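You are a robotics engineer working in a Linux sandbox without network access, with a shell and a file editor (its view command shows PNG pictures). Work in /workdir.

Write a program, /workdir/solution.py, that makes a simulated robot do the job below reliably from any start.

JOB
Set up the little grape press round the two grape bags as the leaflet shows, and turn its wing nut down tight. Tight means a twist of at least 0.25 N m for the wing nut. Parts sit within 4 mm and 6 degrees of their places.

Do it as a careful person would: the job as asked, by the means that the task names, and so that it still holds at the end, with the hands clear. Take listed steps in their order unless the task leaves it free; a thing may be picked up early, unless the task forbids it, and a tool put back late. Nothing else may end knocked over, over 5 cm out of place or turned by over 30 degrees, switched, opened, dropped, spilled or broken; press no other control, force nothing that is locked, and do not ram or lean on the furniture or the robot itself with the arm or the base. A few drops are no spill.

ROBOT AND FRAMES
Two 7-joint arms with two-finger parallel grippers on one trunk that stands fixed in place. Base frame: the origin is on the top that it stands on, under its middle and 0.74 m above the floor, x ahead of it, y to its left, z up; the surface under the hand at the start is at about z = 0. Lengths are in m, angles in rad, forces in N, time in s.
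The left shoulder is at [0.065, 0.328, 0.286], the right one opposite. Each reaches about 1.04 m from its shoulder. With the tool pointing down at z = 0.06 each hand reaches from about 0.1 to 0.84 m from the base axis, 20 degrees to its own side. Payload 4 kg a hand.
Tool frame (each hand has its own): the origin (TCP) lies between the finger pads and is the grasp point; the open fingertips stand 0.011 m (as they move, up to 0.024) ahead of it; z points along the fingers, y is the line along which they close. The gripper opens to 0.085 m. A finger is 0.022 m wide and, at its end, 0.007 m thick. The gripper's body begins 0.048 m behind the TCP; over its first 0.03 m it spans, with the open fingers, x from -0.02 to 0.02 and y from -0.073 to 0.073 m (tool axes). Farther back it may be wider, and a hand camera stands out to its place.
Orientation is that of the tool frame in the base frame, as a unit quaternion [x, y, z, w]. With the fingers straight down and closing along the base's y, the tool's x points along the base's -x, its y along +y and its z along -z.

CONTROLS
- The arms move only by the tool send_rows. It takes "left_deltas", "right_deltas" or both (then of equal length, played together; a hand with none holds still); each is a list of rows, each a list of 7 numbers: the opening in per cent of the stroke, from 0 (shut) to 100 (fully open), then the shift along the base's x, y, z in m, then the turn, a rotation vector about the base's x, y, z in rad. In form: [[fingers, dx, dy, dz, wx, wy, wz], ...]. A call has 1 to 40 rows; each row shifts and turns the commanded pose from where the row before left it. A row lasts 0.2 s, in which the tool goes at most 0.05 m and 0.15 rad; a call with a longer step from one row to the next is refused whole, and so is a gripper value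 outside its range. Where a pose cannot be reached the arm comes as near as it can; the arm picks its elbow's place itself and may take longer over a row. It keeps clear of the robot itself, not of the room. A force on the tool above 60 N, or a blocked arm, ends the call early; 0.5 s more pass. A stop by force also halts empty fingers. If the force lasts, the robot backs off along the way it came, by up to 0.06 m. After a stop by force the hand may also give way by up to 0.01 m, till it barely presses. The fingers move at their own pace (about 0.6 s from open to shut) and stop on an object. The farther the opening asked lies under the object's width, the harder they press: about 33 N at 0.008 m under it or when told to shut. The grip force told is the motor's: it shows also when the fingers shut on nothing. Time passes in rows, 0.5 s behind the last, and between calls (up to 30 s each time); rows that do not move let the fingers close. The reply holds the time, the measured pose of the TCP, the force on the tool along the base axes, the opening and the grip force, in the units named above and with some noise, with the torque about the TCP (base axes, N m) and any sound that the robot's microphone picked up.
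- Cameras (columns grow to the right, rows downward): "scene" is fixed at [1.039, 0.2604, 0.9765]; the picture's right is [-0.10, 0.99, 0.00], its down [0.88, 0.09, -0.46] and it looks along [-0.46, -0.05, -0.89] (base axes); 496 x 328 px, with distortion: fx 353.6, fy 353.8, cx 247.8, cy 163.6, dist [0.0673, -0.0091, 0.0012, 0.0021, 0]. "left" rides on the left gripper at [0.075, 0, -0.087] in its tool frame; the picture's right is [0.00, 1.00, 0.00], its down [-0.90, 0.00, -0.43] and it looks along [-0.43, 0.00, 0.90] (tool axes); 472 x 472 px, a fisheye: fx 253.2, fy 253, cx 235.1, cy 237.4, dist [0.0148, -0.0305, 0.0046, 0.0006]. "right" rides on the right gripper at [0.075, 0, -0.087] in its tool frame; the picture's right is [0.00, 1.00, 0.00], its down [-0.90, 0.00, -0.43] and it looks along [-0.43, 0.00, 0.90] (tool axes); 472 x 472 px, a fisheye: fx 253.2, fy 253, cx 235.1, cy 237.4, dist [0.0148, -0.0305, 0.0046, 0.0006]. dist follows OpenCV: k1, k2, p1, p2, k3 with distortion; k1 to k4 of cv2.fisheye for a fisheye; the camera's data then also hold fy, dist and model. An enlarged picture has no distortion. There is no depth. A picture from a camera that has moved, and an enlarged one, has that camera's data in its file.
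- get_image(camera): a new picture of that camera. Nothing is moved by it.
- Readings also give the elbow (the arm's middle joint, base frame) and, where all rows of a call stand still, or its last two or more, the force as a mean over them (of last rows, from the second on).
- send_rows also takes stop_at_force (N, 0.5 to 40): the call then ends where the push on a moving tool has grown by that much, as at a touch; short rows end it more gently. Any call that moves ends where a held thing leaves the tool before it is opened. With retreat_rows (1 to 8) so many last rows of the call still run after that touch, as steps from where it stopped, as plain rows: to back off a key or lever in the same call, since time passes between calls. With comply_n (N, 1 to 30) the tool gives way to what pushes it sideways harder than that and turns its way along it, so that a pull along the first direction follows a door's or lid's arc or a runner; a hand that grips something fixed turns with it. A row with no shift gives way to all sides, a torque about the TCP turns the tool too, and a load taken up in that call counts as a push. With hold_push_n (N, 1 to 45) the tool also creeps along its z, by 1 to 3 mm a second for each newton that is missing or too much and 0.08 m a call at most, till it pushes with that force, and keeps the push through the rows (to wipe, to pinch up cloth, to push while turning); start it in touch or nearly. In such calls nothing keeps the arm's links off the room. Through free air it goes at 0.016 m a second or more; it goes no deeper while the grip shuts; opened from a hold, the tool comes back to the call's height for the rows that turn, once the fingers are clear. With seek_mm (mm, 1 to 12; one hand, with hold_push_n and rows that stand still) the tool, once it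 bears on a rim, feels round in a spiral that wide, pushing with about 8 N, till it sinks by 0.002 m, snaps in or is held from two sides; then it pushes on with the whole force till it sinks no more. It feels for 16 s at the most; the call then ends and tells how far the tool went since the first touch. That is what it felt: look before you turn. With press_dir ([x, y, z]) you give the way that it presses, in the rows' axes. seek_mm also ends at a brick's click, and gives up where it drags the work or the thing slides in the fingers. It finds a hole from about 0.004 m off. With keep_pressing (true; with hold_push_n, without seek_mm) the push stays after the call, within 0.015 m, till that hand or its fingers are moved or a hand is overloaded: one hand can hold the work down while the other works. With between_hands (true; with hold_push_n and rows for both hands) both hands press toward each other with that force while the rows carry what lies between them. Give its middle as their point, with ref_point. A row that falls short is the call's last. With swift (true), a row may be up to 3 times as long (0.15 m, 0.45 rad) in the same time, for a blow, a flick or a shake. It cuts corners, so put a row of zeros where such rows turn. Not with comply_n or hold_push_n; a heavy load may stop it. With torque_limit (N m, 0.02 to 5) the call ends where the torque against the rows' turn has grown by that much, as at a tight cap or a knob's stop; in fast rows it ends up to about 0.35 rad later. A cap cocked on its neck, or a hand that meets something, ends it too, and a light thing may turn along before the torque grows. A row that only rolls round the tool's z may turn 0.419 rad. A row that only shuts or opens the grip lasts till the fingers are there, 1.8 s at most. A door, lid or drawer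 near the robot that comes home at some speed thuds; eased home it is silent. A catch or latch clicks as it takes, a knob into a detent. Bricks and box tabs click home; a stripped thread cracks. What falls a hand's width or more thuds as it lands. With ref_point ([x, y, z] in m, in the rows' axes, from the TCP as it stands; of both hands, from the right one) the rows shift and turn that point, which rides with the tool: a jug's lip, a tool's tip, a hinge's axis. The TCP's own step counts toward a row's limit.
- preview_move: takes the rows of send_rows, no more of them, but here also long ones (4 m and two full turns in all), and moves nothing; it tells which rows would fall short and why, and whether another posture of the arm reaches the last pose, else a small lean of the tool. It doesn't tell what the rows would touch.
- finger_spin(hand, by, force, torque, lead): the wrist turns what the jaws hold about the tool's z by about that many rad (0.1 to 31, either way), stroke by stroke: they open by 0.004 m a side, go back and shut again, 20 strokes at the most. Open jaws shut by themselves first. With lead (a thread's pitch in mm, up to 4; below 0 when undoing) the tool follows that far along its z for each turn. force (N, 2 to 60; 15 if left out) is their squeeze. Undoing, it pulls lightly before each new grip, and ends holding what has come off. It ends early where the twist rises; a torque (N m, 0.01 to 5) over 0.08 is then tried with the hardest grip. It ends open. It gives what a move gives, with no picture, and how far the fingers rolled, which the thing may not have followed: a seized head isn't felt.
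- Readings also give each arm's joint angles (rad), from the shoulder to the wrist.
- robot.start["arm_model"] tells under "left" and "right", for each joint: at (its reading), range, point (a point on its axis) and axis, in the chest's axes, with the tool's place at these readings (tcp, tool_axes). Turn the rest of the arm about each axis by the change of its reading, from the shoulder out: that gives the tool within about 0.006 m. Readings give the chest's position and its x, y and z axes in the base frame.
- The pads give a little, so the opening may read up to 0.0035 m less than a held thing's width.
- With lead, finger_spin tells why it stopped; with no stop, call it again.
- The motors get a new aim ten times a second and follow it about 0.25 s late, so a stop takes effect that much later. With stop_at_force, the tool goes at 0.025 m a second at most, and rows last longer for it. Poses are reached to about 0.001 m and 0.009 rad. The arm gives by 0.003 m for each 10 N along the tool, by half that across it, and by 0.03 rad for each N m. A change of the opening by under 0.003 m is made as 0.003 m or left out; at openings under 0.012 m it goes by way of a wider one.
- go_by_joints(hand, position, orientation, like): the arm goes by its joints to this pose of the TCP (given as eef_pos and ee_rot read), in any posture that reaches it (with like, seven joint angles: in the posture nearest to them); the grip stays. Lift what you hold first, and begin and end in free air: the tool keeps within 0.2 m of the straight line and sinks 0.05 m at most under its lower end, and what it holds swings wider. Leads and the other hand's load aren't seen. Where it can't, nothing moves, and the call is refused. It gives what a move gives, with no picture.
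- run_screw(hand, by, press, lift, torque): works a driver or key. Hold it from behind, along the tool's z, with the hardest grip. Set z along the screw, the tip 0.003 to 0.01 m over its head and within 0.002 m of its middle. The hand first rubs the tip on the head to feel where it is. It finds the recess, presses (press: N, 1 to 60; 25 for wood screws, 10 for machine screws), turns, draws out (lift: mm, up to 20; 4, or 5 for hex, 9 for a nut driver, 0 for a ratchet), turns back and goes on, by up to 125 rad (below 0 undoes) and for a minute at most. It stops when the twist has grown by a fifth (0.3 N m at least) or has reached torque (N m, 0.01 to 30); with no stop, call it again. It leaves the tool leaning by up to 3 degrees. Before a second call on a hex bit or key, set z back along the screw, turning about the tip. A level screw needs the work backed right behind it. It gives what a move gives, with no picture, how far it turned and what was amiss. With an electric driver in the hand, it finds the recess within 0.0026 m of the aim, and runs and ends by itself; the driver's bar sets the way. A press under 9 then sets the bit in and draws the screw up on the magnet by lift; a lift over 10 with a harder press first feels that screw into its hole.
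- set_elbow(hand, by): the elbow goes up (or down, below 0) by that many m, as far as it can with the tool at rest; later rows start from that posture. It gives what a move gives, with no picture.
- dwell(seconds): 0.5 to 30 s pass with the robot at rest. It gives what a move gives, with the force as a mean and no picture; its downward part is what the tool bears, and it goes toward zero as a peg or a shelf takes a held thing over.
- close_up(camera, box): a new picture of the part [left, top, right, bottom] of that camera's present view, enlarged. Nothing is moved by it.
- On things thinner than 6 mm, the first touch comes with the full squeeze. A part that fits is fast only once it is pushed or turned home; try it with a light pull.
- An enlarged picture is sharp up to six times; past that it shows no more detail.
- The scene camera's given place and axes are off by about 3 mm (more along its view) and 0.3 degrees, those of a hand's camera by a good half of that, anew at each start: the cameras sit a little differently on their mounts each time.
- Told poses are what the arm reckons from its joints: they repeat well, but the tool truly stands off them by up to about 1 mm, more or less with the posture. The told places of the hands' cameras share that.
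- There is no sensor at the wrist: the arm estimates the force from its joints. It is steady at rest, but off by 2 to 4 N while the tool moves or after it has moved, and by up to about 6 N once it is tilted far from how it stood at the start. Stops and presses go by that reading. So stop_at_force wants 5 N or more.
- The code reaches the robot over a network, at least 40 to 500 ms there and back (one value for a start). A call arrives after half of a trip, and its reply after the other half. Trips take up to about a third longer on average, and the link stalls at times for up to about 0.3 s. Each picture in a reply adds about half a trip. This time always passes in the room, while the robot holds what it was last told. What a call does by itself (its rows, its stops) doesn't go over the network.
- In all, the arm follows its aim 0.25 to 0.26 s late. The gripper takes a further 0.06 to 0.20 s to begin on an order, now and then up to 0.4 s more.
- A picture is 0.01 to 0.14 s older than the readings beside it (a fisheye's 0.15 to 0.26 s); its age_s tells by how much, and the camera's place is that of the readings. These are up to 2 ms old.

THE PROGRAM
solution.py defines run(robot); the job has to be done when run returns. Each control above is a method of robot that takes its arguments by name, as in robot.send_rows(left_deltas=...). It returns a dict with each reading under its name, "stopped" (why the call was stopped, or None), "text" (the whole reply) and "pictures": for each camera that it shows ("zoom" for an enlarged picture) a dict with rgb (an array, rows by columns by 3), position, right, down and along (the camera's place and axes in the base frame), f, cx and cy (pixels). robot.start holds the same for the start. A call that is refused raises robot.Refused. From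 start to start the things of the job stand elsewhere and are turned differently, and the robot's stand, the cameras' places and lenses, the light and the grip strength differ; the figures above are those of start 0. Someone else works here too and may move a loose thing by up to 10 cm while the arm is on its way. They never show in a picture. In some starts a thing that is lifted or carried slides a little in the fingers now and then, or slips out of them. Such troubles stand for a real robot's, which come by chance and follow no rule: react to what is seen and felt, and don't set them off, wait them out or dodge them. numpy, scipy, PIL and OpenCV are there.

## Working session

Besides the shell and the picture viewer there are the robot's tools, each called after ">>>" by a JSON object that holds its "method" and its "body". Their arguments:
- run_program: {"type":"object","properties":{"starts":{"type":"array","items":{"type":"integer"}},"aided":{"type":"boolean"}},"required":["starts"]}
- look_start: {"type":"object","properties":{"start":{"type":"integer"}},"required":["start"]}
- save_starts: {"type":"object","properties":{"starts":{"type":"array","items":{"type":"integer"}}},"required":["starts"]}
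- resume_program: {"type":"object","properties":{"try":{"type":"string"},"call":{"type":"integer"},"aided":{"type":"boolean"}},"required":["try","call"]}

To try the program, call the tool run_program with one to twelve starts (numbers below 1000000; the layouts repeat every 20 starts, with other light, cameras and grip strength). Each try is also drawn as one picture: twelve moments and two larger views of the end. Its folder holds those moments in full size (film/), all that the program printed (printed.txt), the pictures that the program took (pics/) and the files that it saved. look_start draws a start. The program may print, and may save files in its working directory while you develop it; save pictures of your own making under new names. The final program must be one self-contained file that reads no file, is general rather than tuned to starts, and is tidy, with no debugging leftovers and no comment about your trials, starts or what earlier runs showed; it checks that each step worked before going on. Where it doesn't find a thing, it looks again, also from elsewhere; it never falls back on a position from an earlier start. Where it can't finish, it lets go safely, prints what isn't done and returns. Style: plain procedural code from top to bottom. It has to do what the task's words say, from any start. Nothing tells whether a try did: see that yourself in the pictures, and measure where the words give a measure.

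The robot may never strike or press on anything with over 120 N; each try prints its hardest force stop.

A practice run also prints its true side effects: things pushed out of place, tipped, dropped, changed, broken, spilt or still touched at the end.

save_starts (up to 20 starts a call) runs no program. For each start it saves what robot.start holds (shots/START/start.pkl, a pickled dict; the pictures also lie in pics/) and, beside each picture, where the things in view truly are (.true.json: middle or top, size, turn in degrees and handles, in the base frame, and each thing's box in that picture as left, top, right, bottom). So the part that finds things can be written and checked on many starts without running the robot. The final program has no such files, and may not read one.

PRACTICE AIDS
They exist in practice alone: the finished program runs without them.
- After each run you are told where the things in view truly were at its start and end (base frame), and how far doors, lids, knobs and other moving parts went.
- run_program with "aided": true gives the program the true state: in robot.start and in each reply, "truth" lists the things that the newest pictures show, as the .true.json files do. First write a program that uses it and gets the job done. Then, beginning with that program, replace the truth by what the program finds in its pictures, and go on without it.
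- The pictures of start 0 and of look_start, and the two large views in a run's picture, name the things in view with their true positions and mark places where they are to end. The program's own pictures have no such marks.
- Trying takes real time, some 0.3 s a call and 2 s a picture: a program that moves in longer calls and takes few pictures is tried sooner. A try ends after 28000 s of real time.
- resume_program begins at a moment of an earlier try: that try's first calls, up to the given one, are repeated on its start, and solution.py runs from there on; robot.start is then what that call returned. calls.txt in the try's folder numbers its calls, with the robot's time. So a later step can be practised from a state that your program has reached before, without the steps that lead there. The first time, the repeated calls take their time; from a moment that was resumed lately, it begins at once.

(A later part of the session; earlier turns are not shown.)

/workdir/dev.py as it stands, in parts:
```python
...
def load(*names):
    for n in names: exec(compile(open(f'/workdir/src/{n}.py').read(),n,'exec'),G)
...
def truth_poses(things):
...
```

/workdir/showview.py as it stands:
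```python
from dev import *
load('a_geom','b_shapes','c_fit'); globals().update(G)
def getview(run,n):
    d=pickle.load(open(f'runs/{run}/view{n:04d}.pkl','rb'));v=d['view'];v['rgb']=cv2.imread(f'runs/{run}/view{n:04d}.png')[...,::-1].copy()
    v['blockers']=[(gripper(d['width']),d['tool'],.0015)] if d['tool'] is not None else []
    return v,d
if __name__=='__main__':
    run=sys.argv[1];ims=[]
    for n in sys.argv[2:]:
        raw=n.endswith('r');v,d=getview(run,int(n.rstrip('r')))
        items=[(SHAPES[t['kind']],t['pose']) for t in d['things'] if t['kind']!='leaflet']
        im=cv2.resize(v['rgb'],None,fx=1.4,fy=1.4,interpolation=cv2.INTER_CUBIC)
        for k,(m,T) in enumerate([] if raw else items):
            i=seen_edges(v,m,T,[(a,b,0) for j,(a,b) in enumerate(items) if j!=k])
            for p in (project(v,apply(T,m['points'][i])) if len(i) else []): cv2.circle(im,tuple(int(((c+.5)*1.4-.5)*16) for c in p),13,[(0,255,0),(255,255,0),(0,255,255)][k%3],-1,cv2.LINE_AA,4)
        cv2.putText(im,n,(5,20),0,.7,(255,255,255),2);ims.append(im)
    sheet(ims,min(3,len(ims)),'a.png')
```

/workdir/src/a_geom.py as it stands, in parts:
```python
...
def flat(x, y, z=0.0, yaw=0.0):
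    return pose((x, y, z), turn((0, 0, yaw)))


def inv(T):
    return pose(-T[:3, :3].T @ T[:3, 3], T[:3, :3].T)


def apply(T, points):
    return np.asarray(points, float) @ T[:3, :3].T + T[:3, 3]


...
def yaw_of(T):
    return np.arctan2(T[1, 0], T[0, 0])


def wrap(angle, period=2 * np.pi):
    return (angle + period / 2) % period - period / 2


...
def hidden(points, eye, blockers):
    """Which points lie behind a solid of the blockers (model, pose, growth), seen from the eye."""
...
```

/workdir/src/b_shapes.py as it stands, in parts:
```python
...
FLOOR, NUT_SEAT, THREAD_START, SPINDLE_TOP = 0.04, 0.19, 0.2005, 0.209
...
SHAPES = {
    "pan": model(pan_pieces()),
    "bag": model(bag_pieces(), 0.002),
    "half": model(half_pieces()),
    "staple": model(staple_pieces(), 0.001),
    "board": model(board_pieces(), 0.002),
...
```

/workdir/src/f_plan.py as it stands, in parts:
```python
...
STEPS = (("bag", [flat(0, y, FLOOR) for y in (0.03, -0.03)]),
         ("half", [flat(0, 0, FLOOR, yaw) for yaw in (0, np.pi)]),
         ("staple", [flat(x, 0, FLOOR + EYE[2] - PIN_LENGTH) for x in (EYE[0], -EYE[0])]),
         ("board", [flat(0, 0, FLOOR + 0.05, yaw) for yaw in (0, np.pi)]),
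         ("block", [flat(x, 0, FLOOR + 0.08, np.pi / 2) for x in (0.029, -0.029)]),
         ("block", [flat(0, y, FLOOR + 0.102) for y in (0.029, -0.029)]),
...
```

>>> {"method": "run_program", "body": {"starts": [1,8,10,11], "aided": true}}

```text
start 1: the program ran to its end; ended at 816 s after 360 calls; force stops 0; side effects: none; picture: runs/017_start1/film.png
truly, at the start (base frame, m): press pan middle [0.423, 0.113, 0.105], turned 57.0 degrees; basket half middle [0.203, 0.019, 0.05], turned 135.0 degrees; staple middle [0.522, -0.086, 0.033], turned 135.0 degrees; grape bag middle [0.285, -0.16, 0.025], turned -20.0 degrees; press board middle [0.19, -0.254, 0.015], turned -3.0 degrees; press block middle [0.363, -0.208, 0.011], turned 30.0 degrees; press block middle [0.298, -0.319, 0.011], turned 11.0 degrees; basket half middle [0.633, 0.495, 0.05], turned -127.0 degrees; staple middle [0.581, -0.027, 0.033], turned 135.0 degrees; grape bag middle [0.536, 0.329, 0.025], turned 130.0 degrees; press board middle [0.716, 0.223, 0.015], turned 36.0 degrees; press block middle [0.63, 0.162, 0.011], turned 120.0 degrees; press block middle [0.774, 0.174, 0.011], turned 41.0 degrees; thrust plate middle [0.097, -0.115, 0.013], turned -155.0 degrees; wing nut middle [0.654, 0.35, 0.017], turned -92.0 degrees; leaflet middle [0.373, 0.495, 0.133], turned 43.0 degrees
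truly, at the end (base frame, m): press pan middle [0.423, 0.113, 0.105], turned 57.0 degrees; basket half middle [0.38, 0.142, 0.09], turned 57.0 degrees; grape bag middle [0.388, 0.136, 0.065], turned 57.0 degrees; press board middle [0.439, 0.102, 0.105], turned -123.0 degrees; press block middle [0.429, 0.143, 0.131], turned -33.0 degrees; press block middle [0.399, 0.095, 0.131], turned 146.0 degrees; basket half middle [0.446, 0.099, 0.09], turned -123.0 degrees; staple middle [0.459, 0.191, 0.128], turned 58.0 degrees; press board middle [0.386, 0.137, 0.105], turned 56.0 degrees; press block middle [0.436, 0.103, 0.153], turned 56.0 degrees; press block middle [0.775, 0.162, 0.011], turned 47.0 degrees; thrust plate middle [0.097, -0.115, 0.013], turned -155.0 degrees; wing nut middle [0.654, 0.35, 0.017], turned -92.0 degrees
63, -0.53] -0.805 0.046
[311] check block 0.94 144 [1.142, -0.983, 0.7] [0.152, 0.359, 0.196]
[311] checkpoint 726.3
[311] plan block left 4.3 [0.295, -0.318, 0.0] 0.042 [-1.299, 0.684, 0.053, 0.104, -0.007, -1.641] False
[313] locate block [((1.0), 145, (3.0)), ((1.0), 145, (3.0))]
[315] locate block [((0.99), 145, (0.5)), ((0.99), 145, (0.5))]
[318] grip 0.022 44.8 [0.001, 0.01]
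[320] load block 1.0 106 1 [-1.109, -0.43, 2.021] [0.133, -1.186, -0.012] w 0.022
[324] load block 0.99 105 30 [-0.709, 1.452, 1.006] [-0.658, -0.781, 0.03] w 0.022
[324] press 0.82 1647 [-0.674, 0.409, 0.73] -0.075 0.017
[327] lower [-0.001, -0.349, -0.303] None [1.3, 0.2, 0.3]
[331] press 0.91 1409 [0.342, -0.115, -0.406] -0.481 -0.111
[331] check block 0.91 142 [2.376, -1.207, 0.895] [-0.074, -0.501, -0.59]
[331] checkpoint 770.2
[331] plan block left 1.5 [0.63, 0.16, 0.0] 0.042 [-0.351, 0.637, 0.05, 0.067, 0.081, -0.692] False
[333] locate block [((1.0), 145, (1.2)), ((1.0), 145, (1.2))]
[335] locate block [((0.98), 145, (0.6)), ((0.98), 145, (0.6))]
[338] grip 0.022 44.8 [0.001, 0.007]
[340] load block 1.0 105 1 [-0.574, 0.682, 0.651] [-0.157, -0.119, -0.201] w 0.022
[343] load block 1.0 107 1 [-0.091, -0.661, -0.255] [0.07, 0.254, 0.08] w 0.022
[343] press 0.85 1591 [-0.416, -0.477, -0.228] -0.708 -0.144
[346] lower [0.266, 0.119, 1.025] None [1.0, 0.8, 2.1]
[350] press 0.9 1356 [0.418, -0.194, -0.606] -1.314 0.06
[350] check block 0.97 145 [-0.914, -1.708, 0.844] [-0.076, 0.229, 0.085]
[350] checkpoint 801.6
[350] plan block left 2.1 [0.773, 0.172, 0.0] 0.042 [-0.291, 0.695, 0.053, 0.089, -0.056, -2.135] False
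[352] locate block [((1.0), 145, (1.0)), ((1.0), 145, (1.0))]
[354] locate block [((1.0), 145, (0.7)), ((1.0), 145, (0.7))]
[357] grip 0.022 44.3 [0.001, 0.004]
[358] TROUBLE stopped in row 9 (left hand): the held thing left the tool; the commanded pose is now the measured one [0.752, 0.152, 0.072]
[360] truth [{'name': 'press block', 'centre': [0.429, 0.143, 0.131], 'size': [0.09, 0.022, 0.022], 'yaw': -33.0, 'tilt': 0, 'foot_top_z': [0.12, 0.142]}, {'name': 'press block', 'centre': [0.399, 0.095, 0.131], 'size': [0.09, 0.022, 0.022], 'yaw': 146.0, 'tilt': 0, 'foot_top_z': [0.12, 0.142]}, {'name': 'press block', 'centre': [0.436, 0.103, 0.153], 'size': [0.09, 0.022, 0.022], 'yaw': 56.0, 'tilt': 0, 'foot_top_z': [0.142, 0.164]}, {'name': 'press block', 'centre': [0.775, 0.162, 0.011], 'size': [0.09, 0.022, 0.022], 'yaw': 47.0, 'tilt': 0, 'foot_top_z': [0.0, 0.022]}]

start 8: the program ran to its end; ended at 1097 s after 461 calls; force stops 0; side effects: none; picture: runs/017_start8/film.png
truly, at the start (base frame, m): press pan middle [0.389, 0.177, 0.105], turned -47.0 degrees; basket half middle [0.156, 0.08, 0.05], turned -3.0 degrees; staple middle [0.522, -0.016, 0.033], turned 135.0 degrees; grape bag middle [0.43, -0.006, 0.025], turned -125.0 degrees; press board middle [0.195, -0.173, 0.015], turned -136.0 degrees; press block middle [0.301, -0.073, 0.011], turned -18.0 degrees; press block middle [0.316, -0.23, 0.011], turned 27.0 degrees; basket half middle [0.554, 0.406, 0.05], turned 41.0 degrees; staple middle [0.581, 0.044, 0.033], turned 135.0 degrees; grape bag middle [0.597, 0.26, 0.025], turned 153.0 degrees; press board middle [0.729, 0.334, 0.015], turned -92.0 degrees; press block middle [0.683, 0.191, 0.011], turned 60.0 degrees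; press block middle [0.843, 0.433, 0.011], turned 101.0 degrees; thrust plate middle [-0.036, -0.137, 0.013], turned 33.0 degrees; wing nut middle [0.541, 0.537, 0.017], turned 40.0 degrees; leaflet middle [0.348, 0.598, 0.133], turned 43.0 degrees
truly, at the end (base frame, m): press pan middle [0.389, 0.177, 0.105], turned -47.0 degrees; basket half middle [0.37, 0.16, 0.09], turned 132.0 degrees; staple middle [0.342, 0.248, 0.128], turned -48.0 degrees; press board middle [0.375, 0.165, 0.105], turned 133.0 degrees; press block middle [0.379, 0.207, 0.131], turned 43.0 degrees; press block middle [0.419, 0.205, 0.153], turned -50.0 degrees; basket half middle [0.428, 0.212, 0.09], turned -47.0 degrees; staple middle [0.456, 0.123, 0.128], turned -48.0 degrees; press board middle [0.422, 0.208, 0.105], turned -48.0 degrees; press block middle [0.419, 0.167, 0.131], turned 42.0 degrees; press block middle [0.378, 0.166, 0.153], turned -48.0 degrees; thrust plate middle [0.398, 0.187, 0.177], turned -12.0 degrees; wing nut middle [0.399, 0.186, 0.207], turned -97.0 degrees; leaflet middle [0.348, 0.598, 0.133], turned 43.0 degrees
95.803] [2.0, 0.6, 5.8] [-0.23, 0.06, -0.1] None
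[405] nut 1.0 [397.244, 185.384, 195.623] 59.705 [([0.399, 0.186, 0.211], 60.0)]
[409] turn False -0.216 [397.26, 185.53, 195.623] [1.8, -0.5, 0.9] [-0.14, 0.33, -0.2] stopped in row 4 (left hand): the torque grew by the amount asked; the
[410] turn True -0.803 [397.565, 185.907, 195.423] [-0.2, -0.4, 5.1] [0.01, 0.54, 0.04] None
[411] turn False -2.045 [398.546, 185.708, 195.023] [2.4, -1.0, 4.8] [0.17, 0.1, -0.06] None
[415] nut 1.0 [397.241, 185.251, 194.972] -115.601 [([0.399, 0.186, 0.21], -115.0)]
[419] turn False -3.236 [398.705, 185.844, 194.072] [2.9, -0.6, 2.5] [-0.1, -0.38, 0.09] None
[423] nut 1.0 [397.456, 185.574, 194.076] 58.727 [([0.399, 0.186, 0.209], 59.0)]
[427] turn False -1.048 [397.726, 185.869, 193.676] [0.0, 1.8, 0.8] [-0.22, -0.01, 0.14] stopped in row 10 (left hand): the torque grew by the amount asked; th
[428] turn True -0.8 [398.024, 185.889, 193.376] [-0.8, 2.5, 7.1] [-0.21, 0.24, -0.09] None
[429] turn False -0.511 [398.098, 185.866, 193.276] [0.3, -1.5, 2.6] [0.05, 0.0, 0.2] stopped in row 5 (left hand): the torque grew by the amount asked; the
[430] turn True -0.682 [398.51, 185.451, 192.976] [0.9, -0.2, 3.6] [-0.05, 0.0, 0.16] None
[434] nut 1.0 [397.584, 185.427, 192.987] -115.596 [([0.399, 0.186, 0.208], -115.0)]
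[438] turn False -2.573 [397.995, 185.655, 192.289] [0.7, -1.0, 0.0] [-0.14, -0.35, -0.09] stopped in row 22 (left hand): the torque grew by the amount asked; th
[439] turn True -0.58 [398.297, 185.554, 191.888] [-1.1, 1.3, 8.2] [-0.01, 0.04, -0.08] None
[443] nut 1.0 [397.766, 185.489, 192.157] 64.023 [([0.399, 0.186, 0.207], 64.0)]
[447] turn False -2.64 [397.902, 185.613, 191.359] [1.9, -0.6, 3.8] [0.06, 0.71, -0.13] stopped in row 24 (left hand): the torque grew by the amount asked; th
[448] turn True -0.437 [398.077, 186.041, 190.759] [1.1, -1.1, 0.4] [-0.16, 0.32, -0.26] stopped in row 24 (left hand): the torque grew by the amount asked; th
[448] tight
[449] probe 0.003 [0.08, 0.29, -0.11] 0.033
[450] probe 0.002 [-0.06, 0.44, 0.05] 0.033
[451] probe -0.005 [0.36, 0.83, 0.08] 0.033
[452] probe -0.014 [-0.44, -0.2, 0.18] 0.033
[453] probe -0.022 [0.21, 0.49, 0.18] 0.033
[454] probe -0.03 [-0.37, -0.21, 0.25] 0.033
[455] probe -0.039 [0.19, 0.55, 0.37] 0.033
[456] probe -0.054 [-0.3, -0.04, 0.34] 0.033
[460] press 0.9 1077 [0.701, 0.353, -1.242] -2.022 0.479
[460] check nut 0.67 239 [-0.089, 0.083, 0.592] [-0.178, 0.282, -1.851]
END [2, 2, 2, 2, 2, 2, 1, 1] 0

start 10: the program ran to its end; ended at 1364 s after 483 calls; force stops 0; side effects: none; picture: runs/017_start10/film.png
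truly, at the start (base frame, m): press pan middle [0.433, 0.067, 0.105], turned 47.0 degrees; basket half middle [0.18, -0.034, 0.05], turned 16.0 degrees; staple middle [0.522, -0.086, 0.033], turned 135.0 degrees; grape bag middle [0.425, -0.159, 0.025], turned 154.0 degrees; press board middle [0.227, -0.238, 0.015], turned -125.0 degrees; press block middle [0.314, -0.173, 0.011], turned 127.0 degrees; press block middle [0.281, -0.329, 0.011], turned 46.0 degrees; basket half middle [0.518, 0.296, 0.05], turned 103.0 degrees; staple middle [0.581, -0.027, 0.033], turned 135.0 degrees; grape bag middle [0.62, 0.166, 0.025], turned 167.0 degrees; press board middle [0.79, 0.403, 0.015], turned 103.0 degrees; press block middle [0.652, 0.039, 0.011], turned -136.0 degrees; press block middle [0.726, 0.142, 0.011], turned -133.0 degrees; thrust plate middle [-0.047, -0.236, 0.013], turned -90.0 degrees; wing nut middle [0.635, 0.456, 0.017], turned -55.0 degrees; leaflet middle [0.396, 0.518, 0.133], turned 42.0 degrees
truly, at the end (base frame, m): press pan middle [0.433, 0.067, 0.105], turned 47.0 degrees; basket half middle [0.395, 0.103, 0.09], turned 46.0 degrees; staple middle [0.482, 0.137, 0.128], turned 48.0 degrees; press board middle [0.4, 0.097, 0.105], turned 46.0 degrees; press block middle [0.444, 0.056, 0.153], turned 47.0 degrees; press block middle [0.402, 0.095, 0.153], turned 46.0 degrees; basket half middle [0.452, 0.049, 0.09], turned -134.0 degrees; staple middle [0.365, 0.015, 0.128], turned 49.0 degrees; press board middle [0.446, 0.055, 0.105], turned -133.0 degrees; press block middle [0.403, 0.055, 0.131], turned 137.0 degrees; press block middle [0.444, 0.096, 0.131], turned -43.0 degrees; thrust plate middle [0.423, 0.076, 0.177],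 turned 117.0 degrees; wing nut middle [0.424, 0.076, 0.207], turned -153.0 degrees; leaflet middle [0.396, 0.518, 0.133], turned 42.0 degrees
0.07, 0.34, 0.16] None
[393] nut 1.0 [422.236, 75.014, 199.562] -127.429 [([0.424, 0.076, 0.215], 53.0)]
[397] turn False -3.25 [424.323, 75.56, 198.669] [3.7, -0.4, 5.8] [0.24, 0.27, 0.16] None
[401] nut 1.0 [422.159, 75.053, 198.684] 46.877 [([0.424, 0.076, 0.214], -133.0)]
[405] turn False -3.128 [423.985, 75.494, 197.485] [2.9, -1.3, 6.5] [-0.04, 0.18, 0.18] None
[409] nut 1.0 [422.136, 75.242, 197.589] -131.815 [([0.424, 0.076, 0.213], 48.0)]
[413] turn False -3.121 [423.834, 75.155, 196.792] [4.3, -0.7, 6.1] [-0.11, -0.02, 0.06] None
[417] nut 1.0 [422.385, 75.16, 196.987] 49.716 [([0.424, 0.076, 0.212], -130.0)]
[421] turn False -3.131 [423.801, 75.265, 196.289] [3.2, 0.0, 4.8] [-0.01, 0.2, 0.2] None
[425] nut 1.0 [422.174, 74.885, 195.926] -129.204 [([0.424, 0.076, 0.211], 51.0)]
[429] turn False -3.127 [424.19, 75.672, 195.429] [3.4, -1.1, 6.8] [0.24, 0.06, 0.18] None
[433] nut 1.0 [422.106, 75.124, 194.88] 51.85 [([0.424, 0.076, 0.211], -128.0)]
[437] turn False -3.124 [424.216, 75.302, 194.382] [3.4, 0.8, 6.3] [-0.17, 0.11, 0.1] None
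[441] nut 1.0 [422.174, 75.083, 194.165] -126.611 [([0.424, 0.076, 0.21], 54.0)]
[445] turn False -3.242 [424.207, 75.547, 193.267] [4.6, -1.4, 6.1] [0.4, 0.5, 0.16] None
[449] nut 1.0 [421.938, 75.139, 192.88] 48.046 [([0.424, 0.076, 0.209], -132.0)]
[453] turn False -3.117 [424.503, 75.496, 191.689] [8.7, -3.4, 2.0] [0.26, 0.22, 0.1] None
[457] nut 1.0 [422.327, 75.07, 192.061] -130.301 [([0.424, 0.076, 0.208], 50.0)]
[461] turn False -3.114 [423.948, 75.312, 191.166] [6.4, -2.2, 4.5] [0.33, 0.27, 0.17] None
[465] nut 1.0 [422.222, 75.019, 191.267] 50.901 [([0.424, 0.076, 0.207], -129.0)]
[469] turn False -0.405 [421.537, 74.924, 190.964] [-1.4, 1.2, 1.2] [-0.38, -0.36, -0.11] stopped in row 5 (left hand): the torque grew by the amount asked; the
[470] turn True -0.222 [423.223, 75.44, 190.663] [-0.7, 0.9, 2.3] [-0.09, 0.23, 0.3] stopped in row 13 (left hand): the torque grew by the amount asked; th
[470] tight
[471] probe 0.0 [-0.64, -0.19, 0.13] 0.033
[472] probe -0.007 [0.21, 0.15, 0.29] 0.033
[473] probe -0.013 [0.17, 0.15, 0.39] 0.033
[474] probe -0.024 [0.17, 0.15, 0.28] 0.033
[475] probe -0.033 [0.17, 0.15, 0.27] 0.033
[476] probe -0.045 [-0.19, 0.16, 0.24] 0.033
[477] probe -0.056 [-0.31, 0.08, 0.19] 0.033
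[478] probe -0.064 [-0.44, -0.23, 0.53] 0.033
[482] press 0.92 1132 [0.905, 1.423, 0.229] -0.788 0.227
[482] check nut 0.62 205 [0.689, -0.003, 0.704] [0.04, 0.25, -3.879]
END [2, 2, 2, 2, 2, 2, 1, 1] 2

start 11: the program ran to its end; ended at 875 s after 431 calls; force stops 0; side effects: grape nut is still touched; picture: runs/017_start11/film.png
truly, at the start (base frame, m): press pan middle [0.426, 0.143, 0.105], turned 44.0 degrees; basket half middle [0.158, 0.138, 0.05], turned -60.0 degrees; staple middle [0.522, -0.016, 0.033], turned 135.0 degrees; grape bag middle [0.321, -0.011, 0.025], turned -94.0 degrees; press board middle [0.23, -0.212, 0.015], turned -122.0 degrees; press block middle [0.413, -0.098, 0.011], turned 81.0 degrees; press block middle [0.172, -0.079, 0.011], turned -37.0 degrees; basket half middle [0.505, 0.399, 0.05], turned 39.0 degrees; staple middle [0.581, 0.044, 0.033], turned 135.0 degrees; grape bag middle [0.613, 0.379, 0.025], turned -131.0 degrees; press board middle [0.719, 0.351, 0.015], turned 31.0 degrees; press block middle [0.521, 0.25, 0.011], turned 132.0 degrees; press block middle [0.695, 0.179, 0.011], turned 20.0 degrees; thrust plate middle [0.001, -0.172, 0.013], turned 35.0 degrees; wing nut middle [0.632, 0.509, 0.017], turned -157.0 degrees; leaflet middle [0.391, 0.58, 0.133], turned 53.0 degrees
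truly, at the end (base frame, m): press pan middle [0.426, 0.143, 0.105], turned 44.0 degrees; basket half middle [0.445, 0.124, 0.09], turned -136.0 degrees; staple middle [0.358, 0.093, 0.128], turned 42.0 degrees; press board middle [0.439, 0.13, 0.105], turned -136.0 degrees; press block middle [0.399, 0.131, 0.131], turned -46.0 degrees; press block middle [0.44, 0.171, 0.131], turned -46.0 degrees; basket half middle [0.391, 0.18, 0.09], turned 44.0 degrees; staple middle [0.478, 0.211, 0.128], turned -137.0 degrees; press board middle [0.395, 0.175, 0.105], turned 44.0 degrees; press block middle [0.437, 0.132, 0.153], turned -137.0 degrees; press block middle [0.398, 0.173, 0.153], turned -136.0 degrees; thrust plate middle [0.418, 0.153, 0.177], turned 118.0 degrees; wing nut middle [0.375, 0.113, 0.245], turned -137.0 degrees
 -1.107] [0.06, -1.053, 0.883] w 0.034
[347] load nut 0.86 172 1 [-0.462, -0.483, 0.457] [0.091, -0.343, 0.605] w 0.034
[347] press 0.56 1790 [1.871, -0.965, 1.008] 3.807 -0.601
[350] lower [0.392, -0.021, 5.253] stopped in row 5 (left hand): the force on the tool changed  [0.0, -0.4, -1.1]
[353] load nut 0.88 174 1 [-0.095, 0.558, 0.248] [-0.459, -0.511, -0.805] w 0.034
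[353] press 0.5 363 [0.955, -0.166, 0.061] 3.868 0.546
[353] TROUBLE the press is not where it was [0.376, 0.113, 0.256]
[355] truth [{'name': 'wing nut', 'centre': [0.376, 0.112, 0.245], 'size': [0.096, 0.034, 0.034], 'yaw': -136.0, 'tilt': 1, 'foot_top_z': [0.227, 0.262]}]
[357] load nut 0.99 174 1 [0.497, -0.159, -0.811] [-0.114, 0.628, 0.399] w 0.034
[378] [('pan', [0.427, 0.147], 43), ('leaflet', [0.403, 0.565], 53), ('nut', [0.531, 0.463], -1), ('holder', [0.551, 0.015], 45)]
[378] checkpoint 773.7
[378] plan nut left 0.0 [0.531, 0.463, 0.0] 0.054 [0.275, 0.49, 0.053, 0.0, 0.0, -0.294] False
[381] locate nut [((0.95), 222, (2.5)), ((0.95), 222, (2.5))]
[383] locate nut [((0.91), 222, (0.3)), ((0.91), 222, (0.3))]
[386] grip 0.034 38.6 [0.001, 0.006]
[388] load nut 0.99 173 1 [1.219, 0.22, -0.514] [0.053, -0.216, -0.577] w 0.034
[391] load nut 0.88 172 1 [-0.615, -0.002, 0.578] [0.143, -0.643, 0.607] w 0.034
[391] press 0.49 400 [1.2, 0.168, 0.281] 4.088 0.419
[391] TROUBLE the press is not where it was [0.374, 0.114, 0.257]
[393] truth [{'name': 'wing nut', 'centre': [0.374, 0.113, 0.244], 'size': [0.096, 0.034, 0.034], 'yaw': -137.0, 'tilt': 0, 'foot_top_z': [0.227, 0.262]}]
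[395] load nut 1.0 174 1 [0.059, -0.083, -0.542] [-0.015, 0.172, -0.861] w 0.034
[416] [('pan', [0.427, 0.147], 43), ('leaflet', [0.403, 0.565], 53), ('holder', [0.551, 0.015], 45), ('nut', [0.507, 0.35], 30)]
[416] checkpoint 848.0
[416] plan nut left 0.0 [0.507, 0.35, 0.0] 0.054 [0.045, 0.448, 0.053, 0.0, 0.0, 0.484] False
[419] locate nut [((0.93), 222, (1.3)), ((0.94), 222, (1.3))]
[421] locate nut [((0.91), 221, (0.2)), ((0.91), 221, (0.2))]
[424] grip 0.034 37.6 [0.001, 0.003]
[426] load nut 1.0 172 1 [0.254, 0.208, -1.464] [0.122, -1.017, 0.641] w 0.034
[429] load nut 0.91 173 1 [-0.263, -0.201, 0.409] [0.176, -0.289, 0.538] w 0.034
[429] press 0.44 363 [0.587, -0.006, -0.01] 3.798 0.665
[429] TROUBLE the press is not where it was [0.375, 0.114, 0.256]
[431] truth [{'name': 'wing nut', 'centre': [0.375, 0.113, 0.245], 'size': [0.096, 0.034, 0.034], 'yaw': -137.0, 'tilt': 1, 'foot_top_z': [0.227, 0.263]}]
```

```bash
cd /workdir; for s in 1 10; do echo == $s; grep -B3 -A2 TROUBLE runs/017_start$s/printed.txt | cut -c1-330; done; echo == 11; grep 'press\|calib\|mount\|check ' runs/017_start11/printed.txt | cut -c1-150 | head -50
```

```text
== 1
[61] grip 0.039 44.7 [0.0, 0.004]
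[63] load bag 1.0 97 1 [-0.268, -0.113, -0.336] [0.047, -0.288, -0.348] w 0.039
[64] SOUND ['heard: thud']
[64] TROUBLE stopped in row 14 (left hand): the held thing left the tool; the commanded pose is now the measured one [0.542, 0.248, 0.246]
[66] truth [{'name': 'grape bag', 'centre': [0.388, 0.136, 0.065], 'size': [0.092, 0.042, 0.05], 'yaw': 57.0, 'tilt': 0, 'foot_top_z': [0.04, 0.09]}, {'name': 'grape bag', 'centre': [0.543, 0.285, 0.025], 'size': [0.092, 0.042, 0.05], 'yaw': 124.0, 'tilt': 0, 'foot_top_z': [0.0, 0.05]}]
[83] [('pan', [0.423, 0.112], 57), ('leaflet', [0.388, 0.481], 43), ('plate', [0.094, -0.114], 0), ('bag', [0.542, 0.284], 124), ('block', [0.63, 0.161], 120), ('board', [0.715, 0.223], 36), ('block', [0.363, -0.209], 30), ('block', [0.774, 0.173], 41), ('holder', [0.548, -0.056], 45), ('block', [0.298, -0.317], 11), ('board', [
--
[231] grip 0.022 45.1 [0.001, 0.005]
[233] load block 0.96 106 1 [-1.121, -0.858, 0.777] [-0.01, -0.967, -0.127] w 0.022
[234] SOUND ['heard: thud']
[234] TROUBLE stopped in row 19 (right hand): the held thing left the tool; the commanded pose is now the measured one [0.413, -0.132, 0.265]
[236] truth [{'name': 'press block', 'centre': [0.393, -0.171, 0.011], 'size': [0.09, 0.022, 0.022], 'yaw': 42.0, 'tilt': 0, 'foot_top_z': [0.0, 0.022]}, {'name': 'press block', 'centre': [0.298, -0.319, 0.011], 'size': [0.09, 0.022, 0.022], 'yaw': 11.0, 'tilt': 0, 'foot_top_z': [0.0, 0.022]}, {'name': 'press block', 'centre': [
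[254] [('pan', [0.423, 0.112], 57), ('leaflet', [0.388, 0.481], 43), ('plate', [0.094, -0.114], 0), ('block', [0.63, 0.16], 120), ('block', [0.392, -0.174], 42), ('block', [0.773, 0.172], 41), ('nut', [0.654, 0.349], 88), ('block', [0.295, -0.318], 12), ('holder', [0.548, -0.056], 45)]
--
[352] locate block [((1.0), 145, (1.0)), ((1.0), 145, (1.0))]
[354] locate block [((1.0), 145, (0.7)), ((1.0), 145, (0.7))]
[357] grip 0.022 44.3 [0.001, 0.004]
[358] TROUBLE stopped in row 9 (left hand): the held thing left the tool; the commanded pose is now the measured one [0.752, 0.152, 0.072]
[360] truth [{'name': 'press block', 'centre': [0.429, 0.143, 0.131], 'size': [0.09, 0.022, 0.022], 'yaw': -33.0, 'tilt': 0, 'foot_top_z': [0.12, 0.142]}, {'name': 'press block', 'centre': [0.399, 0.095, 0.131], 'size': [0.09, 0.022, 0.022], 'yaw': 146.0, 'tilt': 0, 'foot_top_z': [0.12, 0.142]}, {'name': 'press block', 'centre':
== 10
[284] check block 0.99 112 [-0.593, 0.091, 0.873] [0.014, -0.133, 0.166]
[284] checkpoint 726.2
[284] plan plate left 2.4 [-0.049, -0.234, 0.0] 0.056 [-1.531, 0.53, 0.033, -0.409, -0.092, 1.792] False
[286] TROUBLE the left hand fell short of its goal [0.034, -0.23, 0.376]
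[288] truth [{'name': 'thrust plate', 'centre': [-0.047, -0.236, 0.013], 'size': [0.088, 0.088, 0.026], 'yaw': -90.0, 'tilt': 0, 'foot_top_z': [0.0, 0.026]}]
[305] [('pan', [0.431, 0.066], 46), ('leaflet', [0.407, 0.512], 44), ('plate', [-0.049, -0.235], 0), ('holder', [0.55, -0.057], 45), ('nut', [0.634, 0.455], 124)]
[305] checkpoint 785.6
[305] plan plate left 2.4 [-0.049, -0.235, 0.0] 0.056 [-1.531, 0.531, 0.033, -0.409, -0.092, 1.793] False
[308] TROUBLE the left hand fell short of its goal [0.015, -0.231, 0.381]
[310] truth [{'name': 'thrust plate', 'centre': [-0.047, -0.236, 0.013], 'size': [0.088, 0.088, 0.026], 'yaw': -90.0, 'tilt': 0, 'foot_top_z': [0.0, 0.026]}]
[327] [('pan', [0.431, 0.066], 46), ('leaflet', [0.407, 0.512], 44), ('plate', [-0.049, -0.235], 0), ('nut', [0.634, 0.456], 125), ('holder', [0.551, -0.057], 45)]
== 11
[27] calibrate right [((0.96), 581), ((0.94), 615), ((0.96), 623)]
[27]   mount [-0.073, -1.042, -3.445] [-0.25, 0.198, 0.095] pan [0.417, 0.152] 43.856 [0.246, -0.133, -0.241, -0.236, -0.122, 0.219, -0.01, 0.255, 0.1
[35] calibrate left [((0.91), 673), ((0.86), 673), ((0.84), 690)]
[35]   mount [1.662, 0.109, 1.023] [-0.174, 0.066, 0.01] pan [0.417, 0.153] 42.671 [-0.091, -0.074, -0.2, -0.049, 0.129, 0.037, 0.14, -0.055, 0.128]
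[47] press 0.91 823 [-0.123, -0.65, 0.228] 0.228 0.909
[54] press 0.92 639 [-0.063, 0.042, -0.618] -0.39 -0.087
[54] check bag 0.96 108 [-0.158, -1.217, 0.965] [0.02, 0.048, 0.044]
[67] press 0.94 730 [0.613, 0.515, 0.278] -0.112 0.36
[74] press 0.91 632 [0.036, 0.635, -0.378] -0.491 -0.106
[74] check bag 0.99 108 [0.342, -0.381, 1.162] [-0.015, 0.053, 0.018]
[87] press 0.94 940 [-0.971, -1.945, 0.206] -0.285 0.325
[94] press 0.97 570 [-0.395, 0.362, -0.299] -0.584 -0.135
[94] check half 0.89 297 [0.07, -0.34, -0.014] [-0.073, 0.043, 0.392]
[107] press 0.85 2308 [1.352, 0.573, 0.914] 0.33 0.142
[114] press 0.88 1284 [-0.08, 1.146, -0.611] -0.281 -0.347
[114] check half 0.81 351 [0.4, -0.302, -0.105] [0.16, -0.252, -0.064]
[126] press 0.78 2371 [0.946, -0.723, 0.771] 0.49 -0.062
[133] press 0.82 1755 [-0.729, -0.984, -0.38] 0.111 -0.167
[133] check staple 0.97 144 [1.51, -0.789, 0.117] [-0.061, 0.024, -1.128]
[145] press 0.78 2747 [-0.859, 0.812, -0.097] 0.014 0.236
[152] press 0.83 1925 [0.126, 0.84, -0.395] -0.381 0.391
[152] check staple 0.85 146 [-0.97, -0.153, 0.12] [-0.456, 0.819, -0.987]
[164] press 0.77 2361 [0.687, -0.952, 1.328] 0.947 -0.033
[171] press 0.87 1585 [-0.127, -0.483, -0.443] 0.504 -0.539
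[171] check board 0.96 202 [-1.047, 0.152, 1.398] [-0.797, -0.071, 0.041]
[183] press 0.85 1280 [0.173, 0.85, -0.227] 0.277 0.326
[189] press 0.84 1295 [0.006, -0.208, -0.222] 0.055 -0.106
[196] press 0.87 1098 [-0.206, 0.618, -0.254] -0.199 -0.067
[196] check board 0.87 242 [-0.555, -0.4, 0.54] [-0.409, 0.03, -0.137]
[208] press 0.83 1903 [0.632, -1.165, 0.186] -0.013 0.319
[215] press 0.86 1639 [0.349, 0.467, -0.037] -0.051 -0.386
[215] check block 0.82 139 [1.348, -1.142, 0.734] [0.073, -0.15, 0.468]
[227] press 0.79 1816 [0.053, -0.09, 0.185] 0.134 -0.073
[234] press 0.86 1582 [0.135, -0.009, 0.032] 0.166 0.126
[234] check block 0.85 139 [2.044, -2.357, 0.847] [-0.145, -0.349, 0.337]
[248] press 0.86 1653 [-2.562, -0.695, 0.003] 0.169 0.201
[255] press 0.89 1433 [0.283, -0.112, -0.504] -0.335 -0.031
[255] check block 0.96 137 [-2.308, 2.242, 0.363] [0.092, 0.157, -0.27]
[269] press 0.81 1792 [2.148, 0.849, 0.947] 0.612 -0.156
[276] press 0.85 1525 [-0.186, -0.099, -0.568] 0.045 -0.085
[276] check block 0.9 142 [2.498, -1.473, 0.888] [-0.034, 0.051, -0.527]
[289] press 0.82 1383 [-0.825, -0.86, -0.124] -0.079 0.363
[296] press 0.86 1096 [0.096, 0.146, -0.357] -0.436 -0.292
[296] check block 0.91 112 [0.064, -0.349, 0.885] [0.021, 0.077, 0.227]
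[309] press 0.82 1113 [-0.332, 1.068, 0.912] 0.476 -0.387
[316] press 0.84 891 [-0.1, 0.407, -0.119] 0.356 0.142
[316] check block 0.99 112 [-0.554, -0.241, 0.969] [-0.031, 0.085, 0.011]
[328] press 0.84 1830 [-0.027, 0.722, 0.527] 0.883 0.243
[335] press 0.83 750 [-0.768, 1.902, 1.916] 2.799 0.48
[335] check plate 0.89 213 [0.65, 0.733, 1.902] [0.13, 0.665, 0.509]
```

```bash
cd /workdir; python showview.py 017_start11 335 346 347
```

```text
(no output)
```

View /workdir/v/a.png

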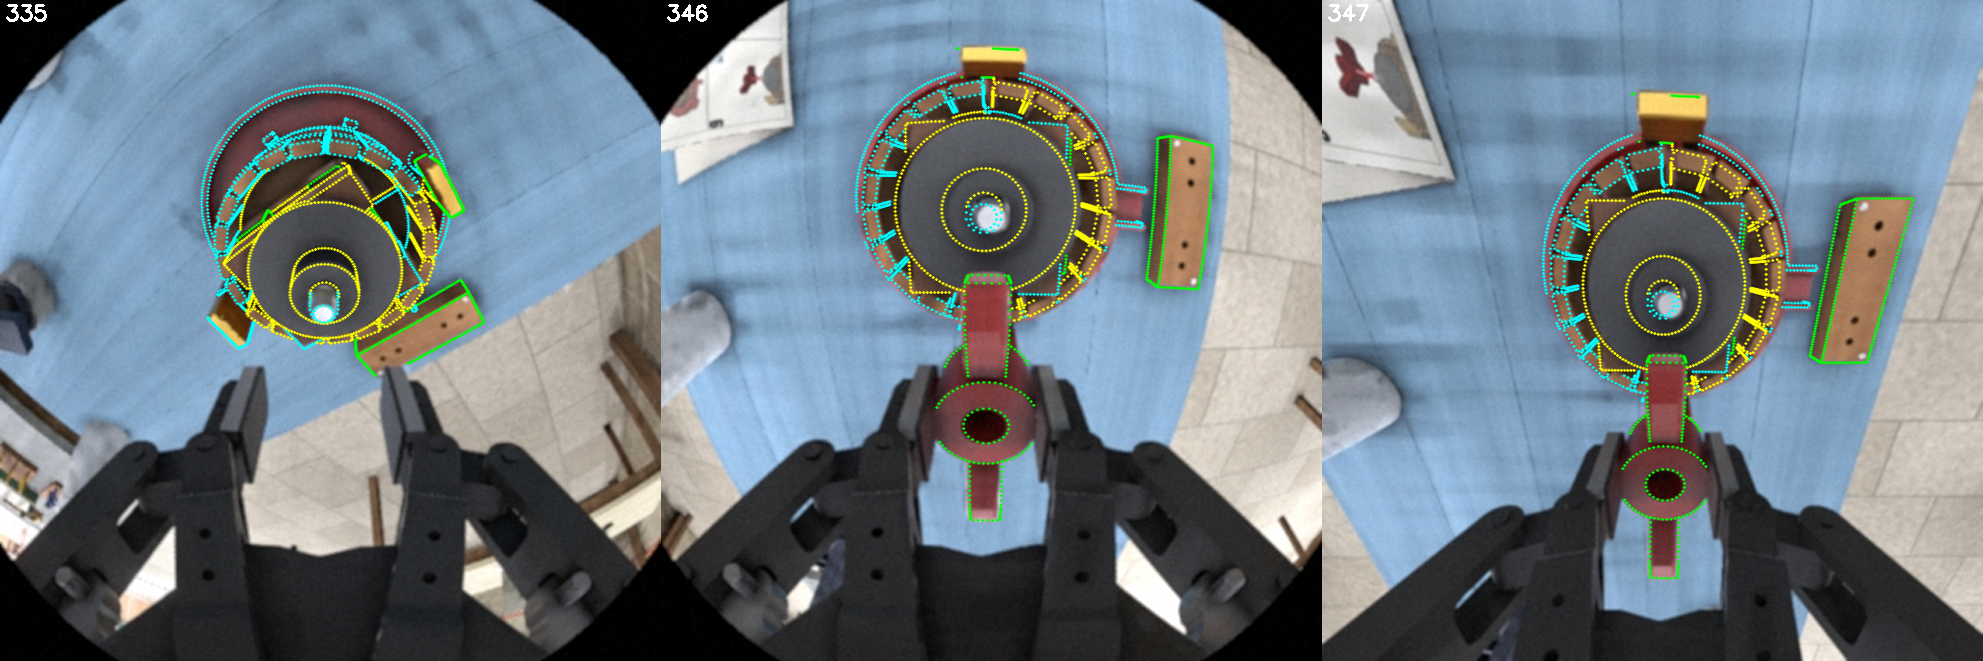

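```bash
cd /workdir; cat > t_err.py <<'E'
"""true placing errors (pan frame) from the last truth that shows each part, aided runs only"""
from dev import *
load('a_geom','b_shapes','c_fit','d_find','e_reach','f_plan'); globals().update(G)
np.set_printoptions(precision=1,suppress=True,linewidth=200)
def errors(run):
    last={};pan=None
    for f in sorted(glob.glob(f'runs/{run}/view*.pkl')):
        d=pickle.load(open(f,'rb'))
        for k,T,t in truth_poses(d['truth'] or []):
            if k=='pan': pan=T
        if pan is None: continue
        for k,T,t in truth_poses(d['truth'] or []):
            if k in('pan','leaflet'): continue
            m=apply(inv(pan)@T,SHAPES[k]['middle'])
            for step,(kind,places) in enumerate(STEPS):
                for n,P in enumerate(places):
                    if kind=='nut': P=flat(0,0,NUT_SEAT)
                    e=m-apply(P,SHAPES[k]['middle'])
                    if kind==k and np.linalg.norm(e)<.012:
                        a=np.degrees(wrap(yaw_of(inv(pan@P)@T),np.pi)) if k not in('plate','nut') else 0
                        last[step,n]=(e*1000,a,t.get('tilt',0))
    return last
if __name__=='__main__':
    for run in sys.argv[1:]:
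        L=errors(run.replace('runs/',''))
        print(run,' '.join('%s(%.1f,%.1f,%.0f|%.0f%s)'%(STEPS[s][0][:3],*e,a,'t%d'%t if t>1 else '') for (s,n),(e,a,t) in sorted(L.items())))
E
python t_err.py runs/017_* runs/015_start0; python - <<'E'
import sys; sys.path.insert(0,'/workdir')
from showview import *
v,d=getview('017_start11',346)
for t in d['things']:
    if t['kind']=='staple':
        S=SHAPES['staple'];eye=v['pose'][:3,3];T=t['pose']
        facing = np.einsum("nfk,nk->nf", S["faces"], apply(inv(T), eye) - S["points"]) > 0
        i=np.flatnonzero(facing[:,0]!=facing[:,1]);P=apply(T,S['points'][i])
        print(len(i),hidden(P,eye,[(S,T,-.0002)]).sum(),hidden(P,eye,v['blockers']).sum(),[(u['kind'],hidden(P,eye,[(SHAPES[u['kind']],u['pose'],0)]).sum()) for u in d['things'] if u['kind'] in('half','nut','leaflet')])
E
```

```text
runs/017_start1 bag(0.2,-0.7,0|0) bag(-1.6,-0.3,0|-1) hal(0.9,-0.1,0|0) hal(0.8,-0.2,0|0) sta(-0.5,-0.3,0|1) sta(1.3,-0.5,0|1) boa(-0.0,-1.0,0|-1) boa(-0.5,0.5,0|0) blo(-0.6,-1.3,0|0) blo(0.8,-2.3,-0|-1) blo(-1.3,0.0,0|-1)
runs/017_start10 bag(-0.7,-0.8,0|1) bag(-0.6,0.4,0|0) hal(0.4,0.4,0|-1) hal(-0.2,0.5,0|-1) sta(-0.9,-0.7,0|1) sta(1.1,1.7,0|2) boa(-0.6,-0.5,0|-1) boa(0.1,2.2,0|0) blo(-0.3,-0.9,0|0) blo(-0.2,1.1,0|0) blo(-0.7,0.2,0|-1) blo(-0.5,0.8,0|0) pla(-0.2,0.8,0|0) nut(0.4,0.1,0|0)
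runs/017_start11 bag(0.7,-0.2,0|0) bag(-0.4,-0.3,0|0) hal(0.5,-1.0,0|0) hal(0.5,-0.2,0|0) sta(-0.9,0.2,0|-1) sta(1.9,-1.3,0|-2) boa(-0.1,-0.5,0|0) boa(0.3,1.5,0|0) blo(0.5,-2.2,0|0) blo(1.2,-2.5,0|0) blo(0.7,-0.6,0|0) blo(0.3,0.8,0|-1) pla(1.2,0.1,0|0)
runs/017_start8 bag(-0.8,0.5,0|-1) bag(-0.1,1.1,0|-1) hal(1.0,0.5,0|0) hal(-0.5,1.2,0|-1) sta(-0.3,-0.4,0|-1) sta(1.5,1.4,0|-1) boa(-0.2,0.2,0|-1) boa(-0.8,1.4,0|0) blo(-1.2,2.5,0|-1) blo(0.2,0.5,0|0) blo(-0.0,-0.6,0|-3) blo(0.5,0.8,0|-1) pla(-1.2,0.8,0|0) nut(0.2,0.8,-0|0)
runs/015_start0 bag(0.8,-0.8,0|0) bag(-0.6,-1.7,0|0) hal(-0.7,-0.8,0|0) hal(0.9,-0.3,-0|1) sta(0.4,-0.2,0|4) sta(1.2,-1.0,0|3) boa(0.2,-1.2,0|0) boa(1.4,-0.1,0|0) blo(0.2,-0.5,0|0) blo(0.7,-1.4,0|1) blo(-0.7,-1.2,0|2) blo(-0.5,-1.3,0|0) pla(0.9,0.1,0|0)
270 190 0 [('half', np.int64(67)), ('half', np.int64(66)), ('nut', np.int64(202)), ('leaflet', np.int64(0))]
270 201 0 [('half', np.int64(65)), ('half', np.int64(53)), ('nut', np.int64(0)), ('leaflet', np.int64(0))]
```

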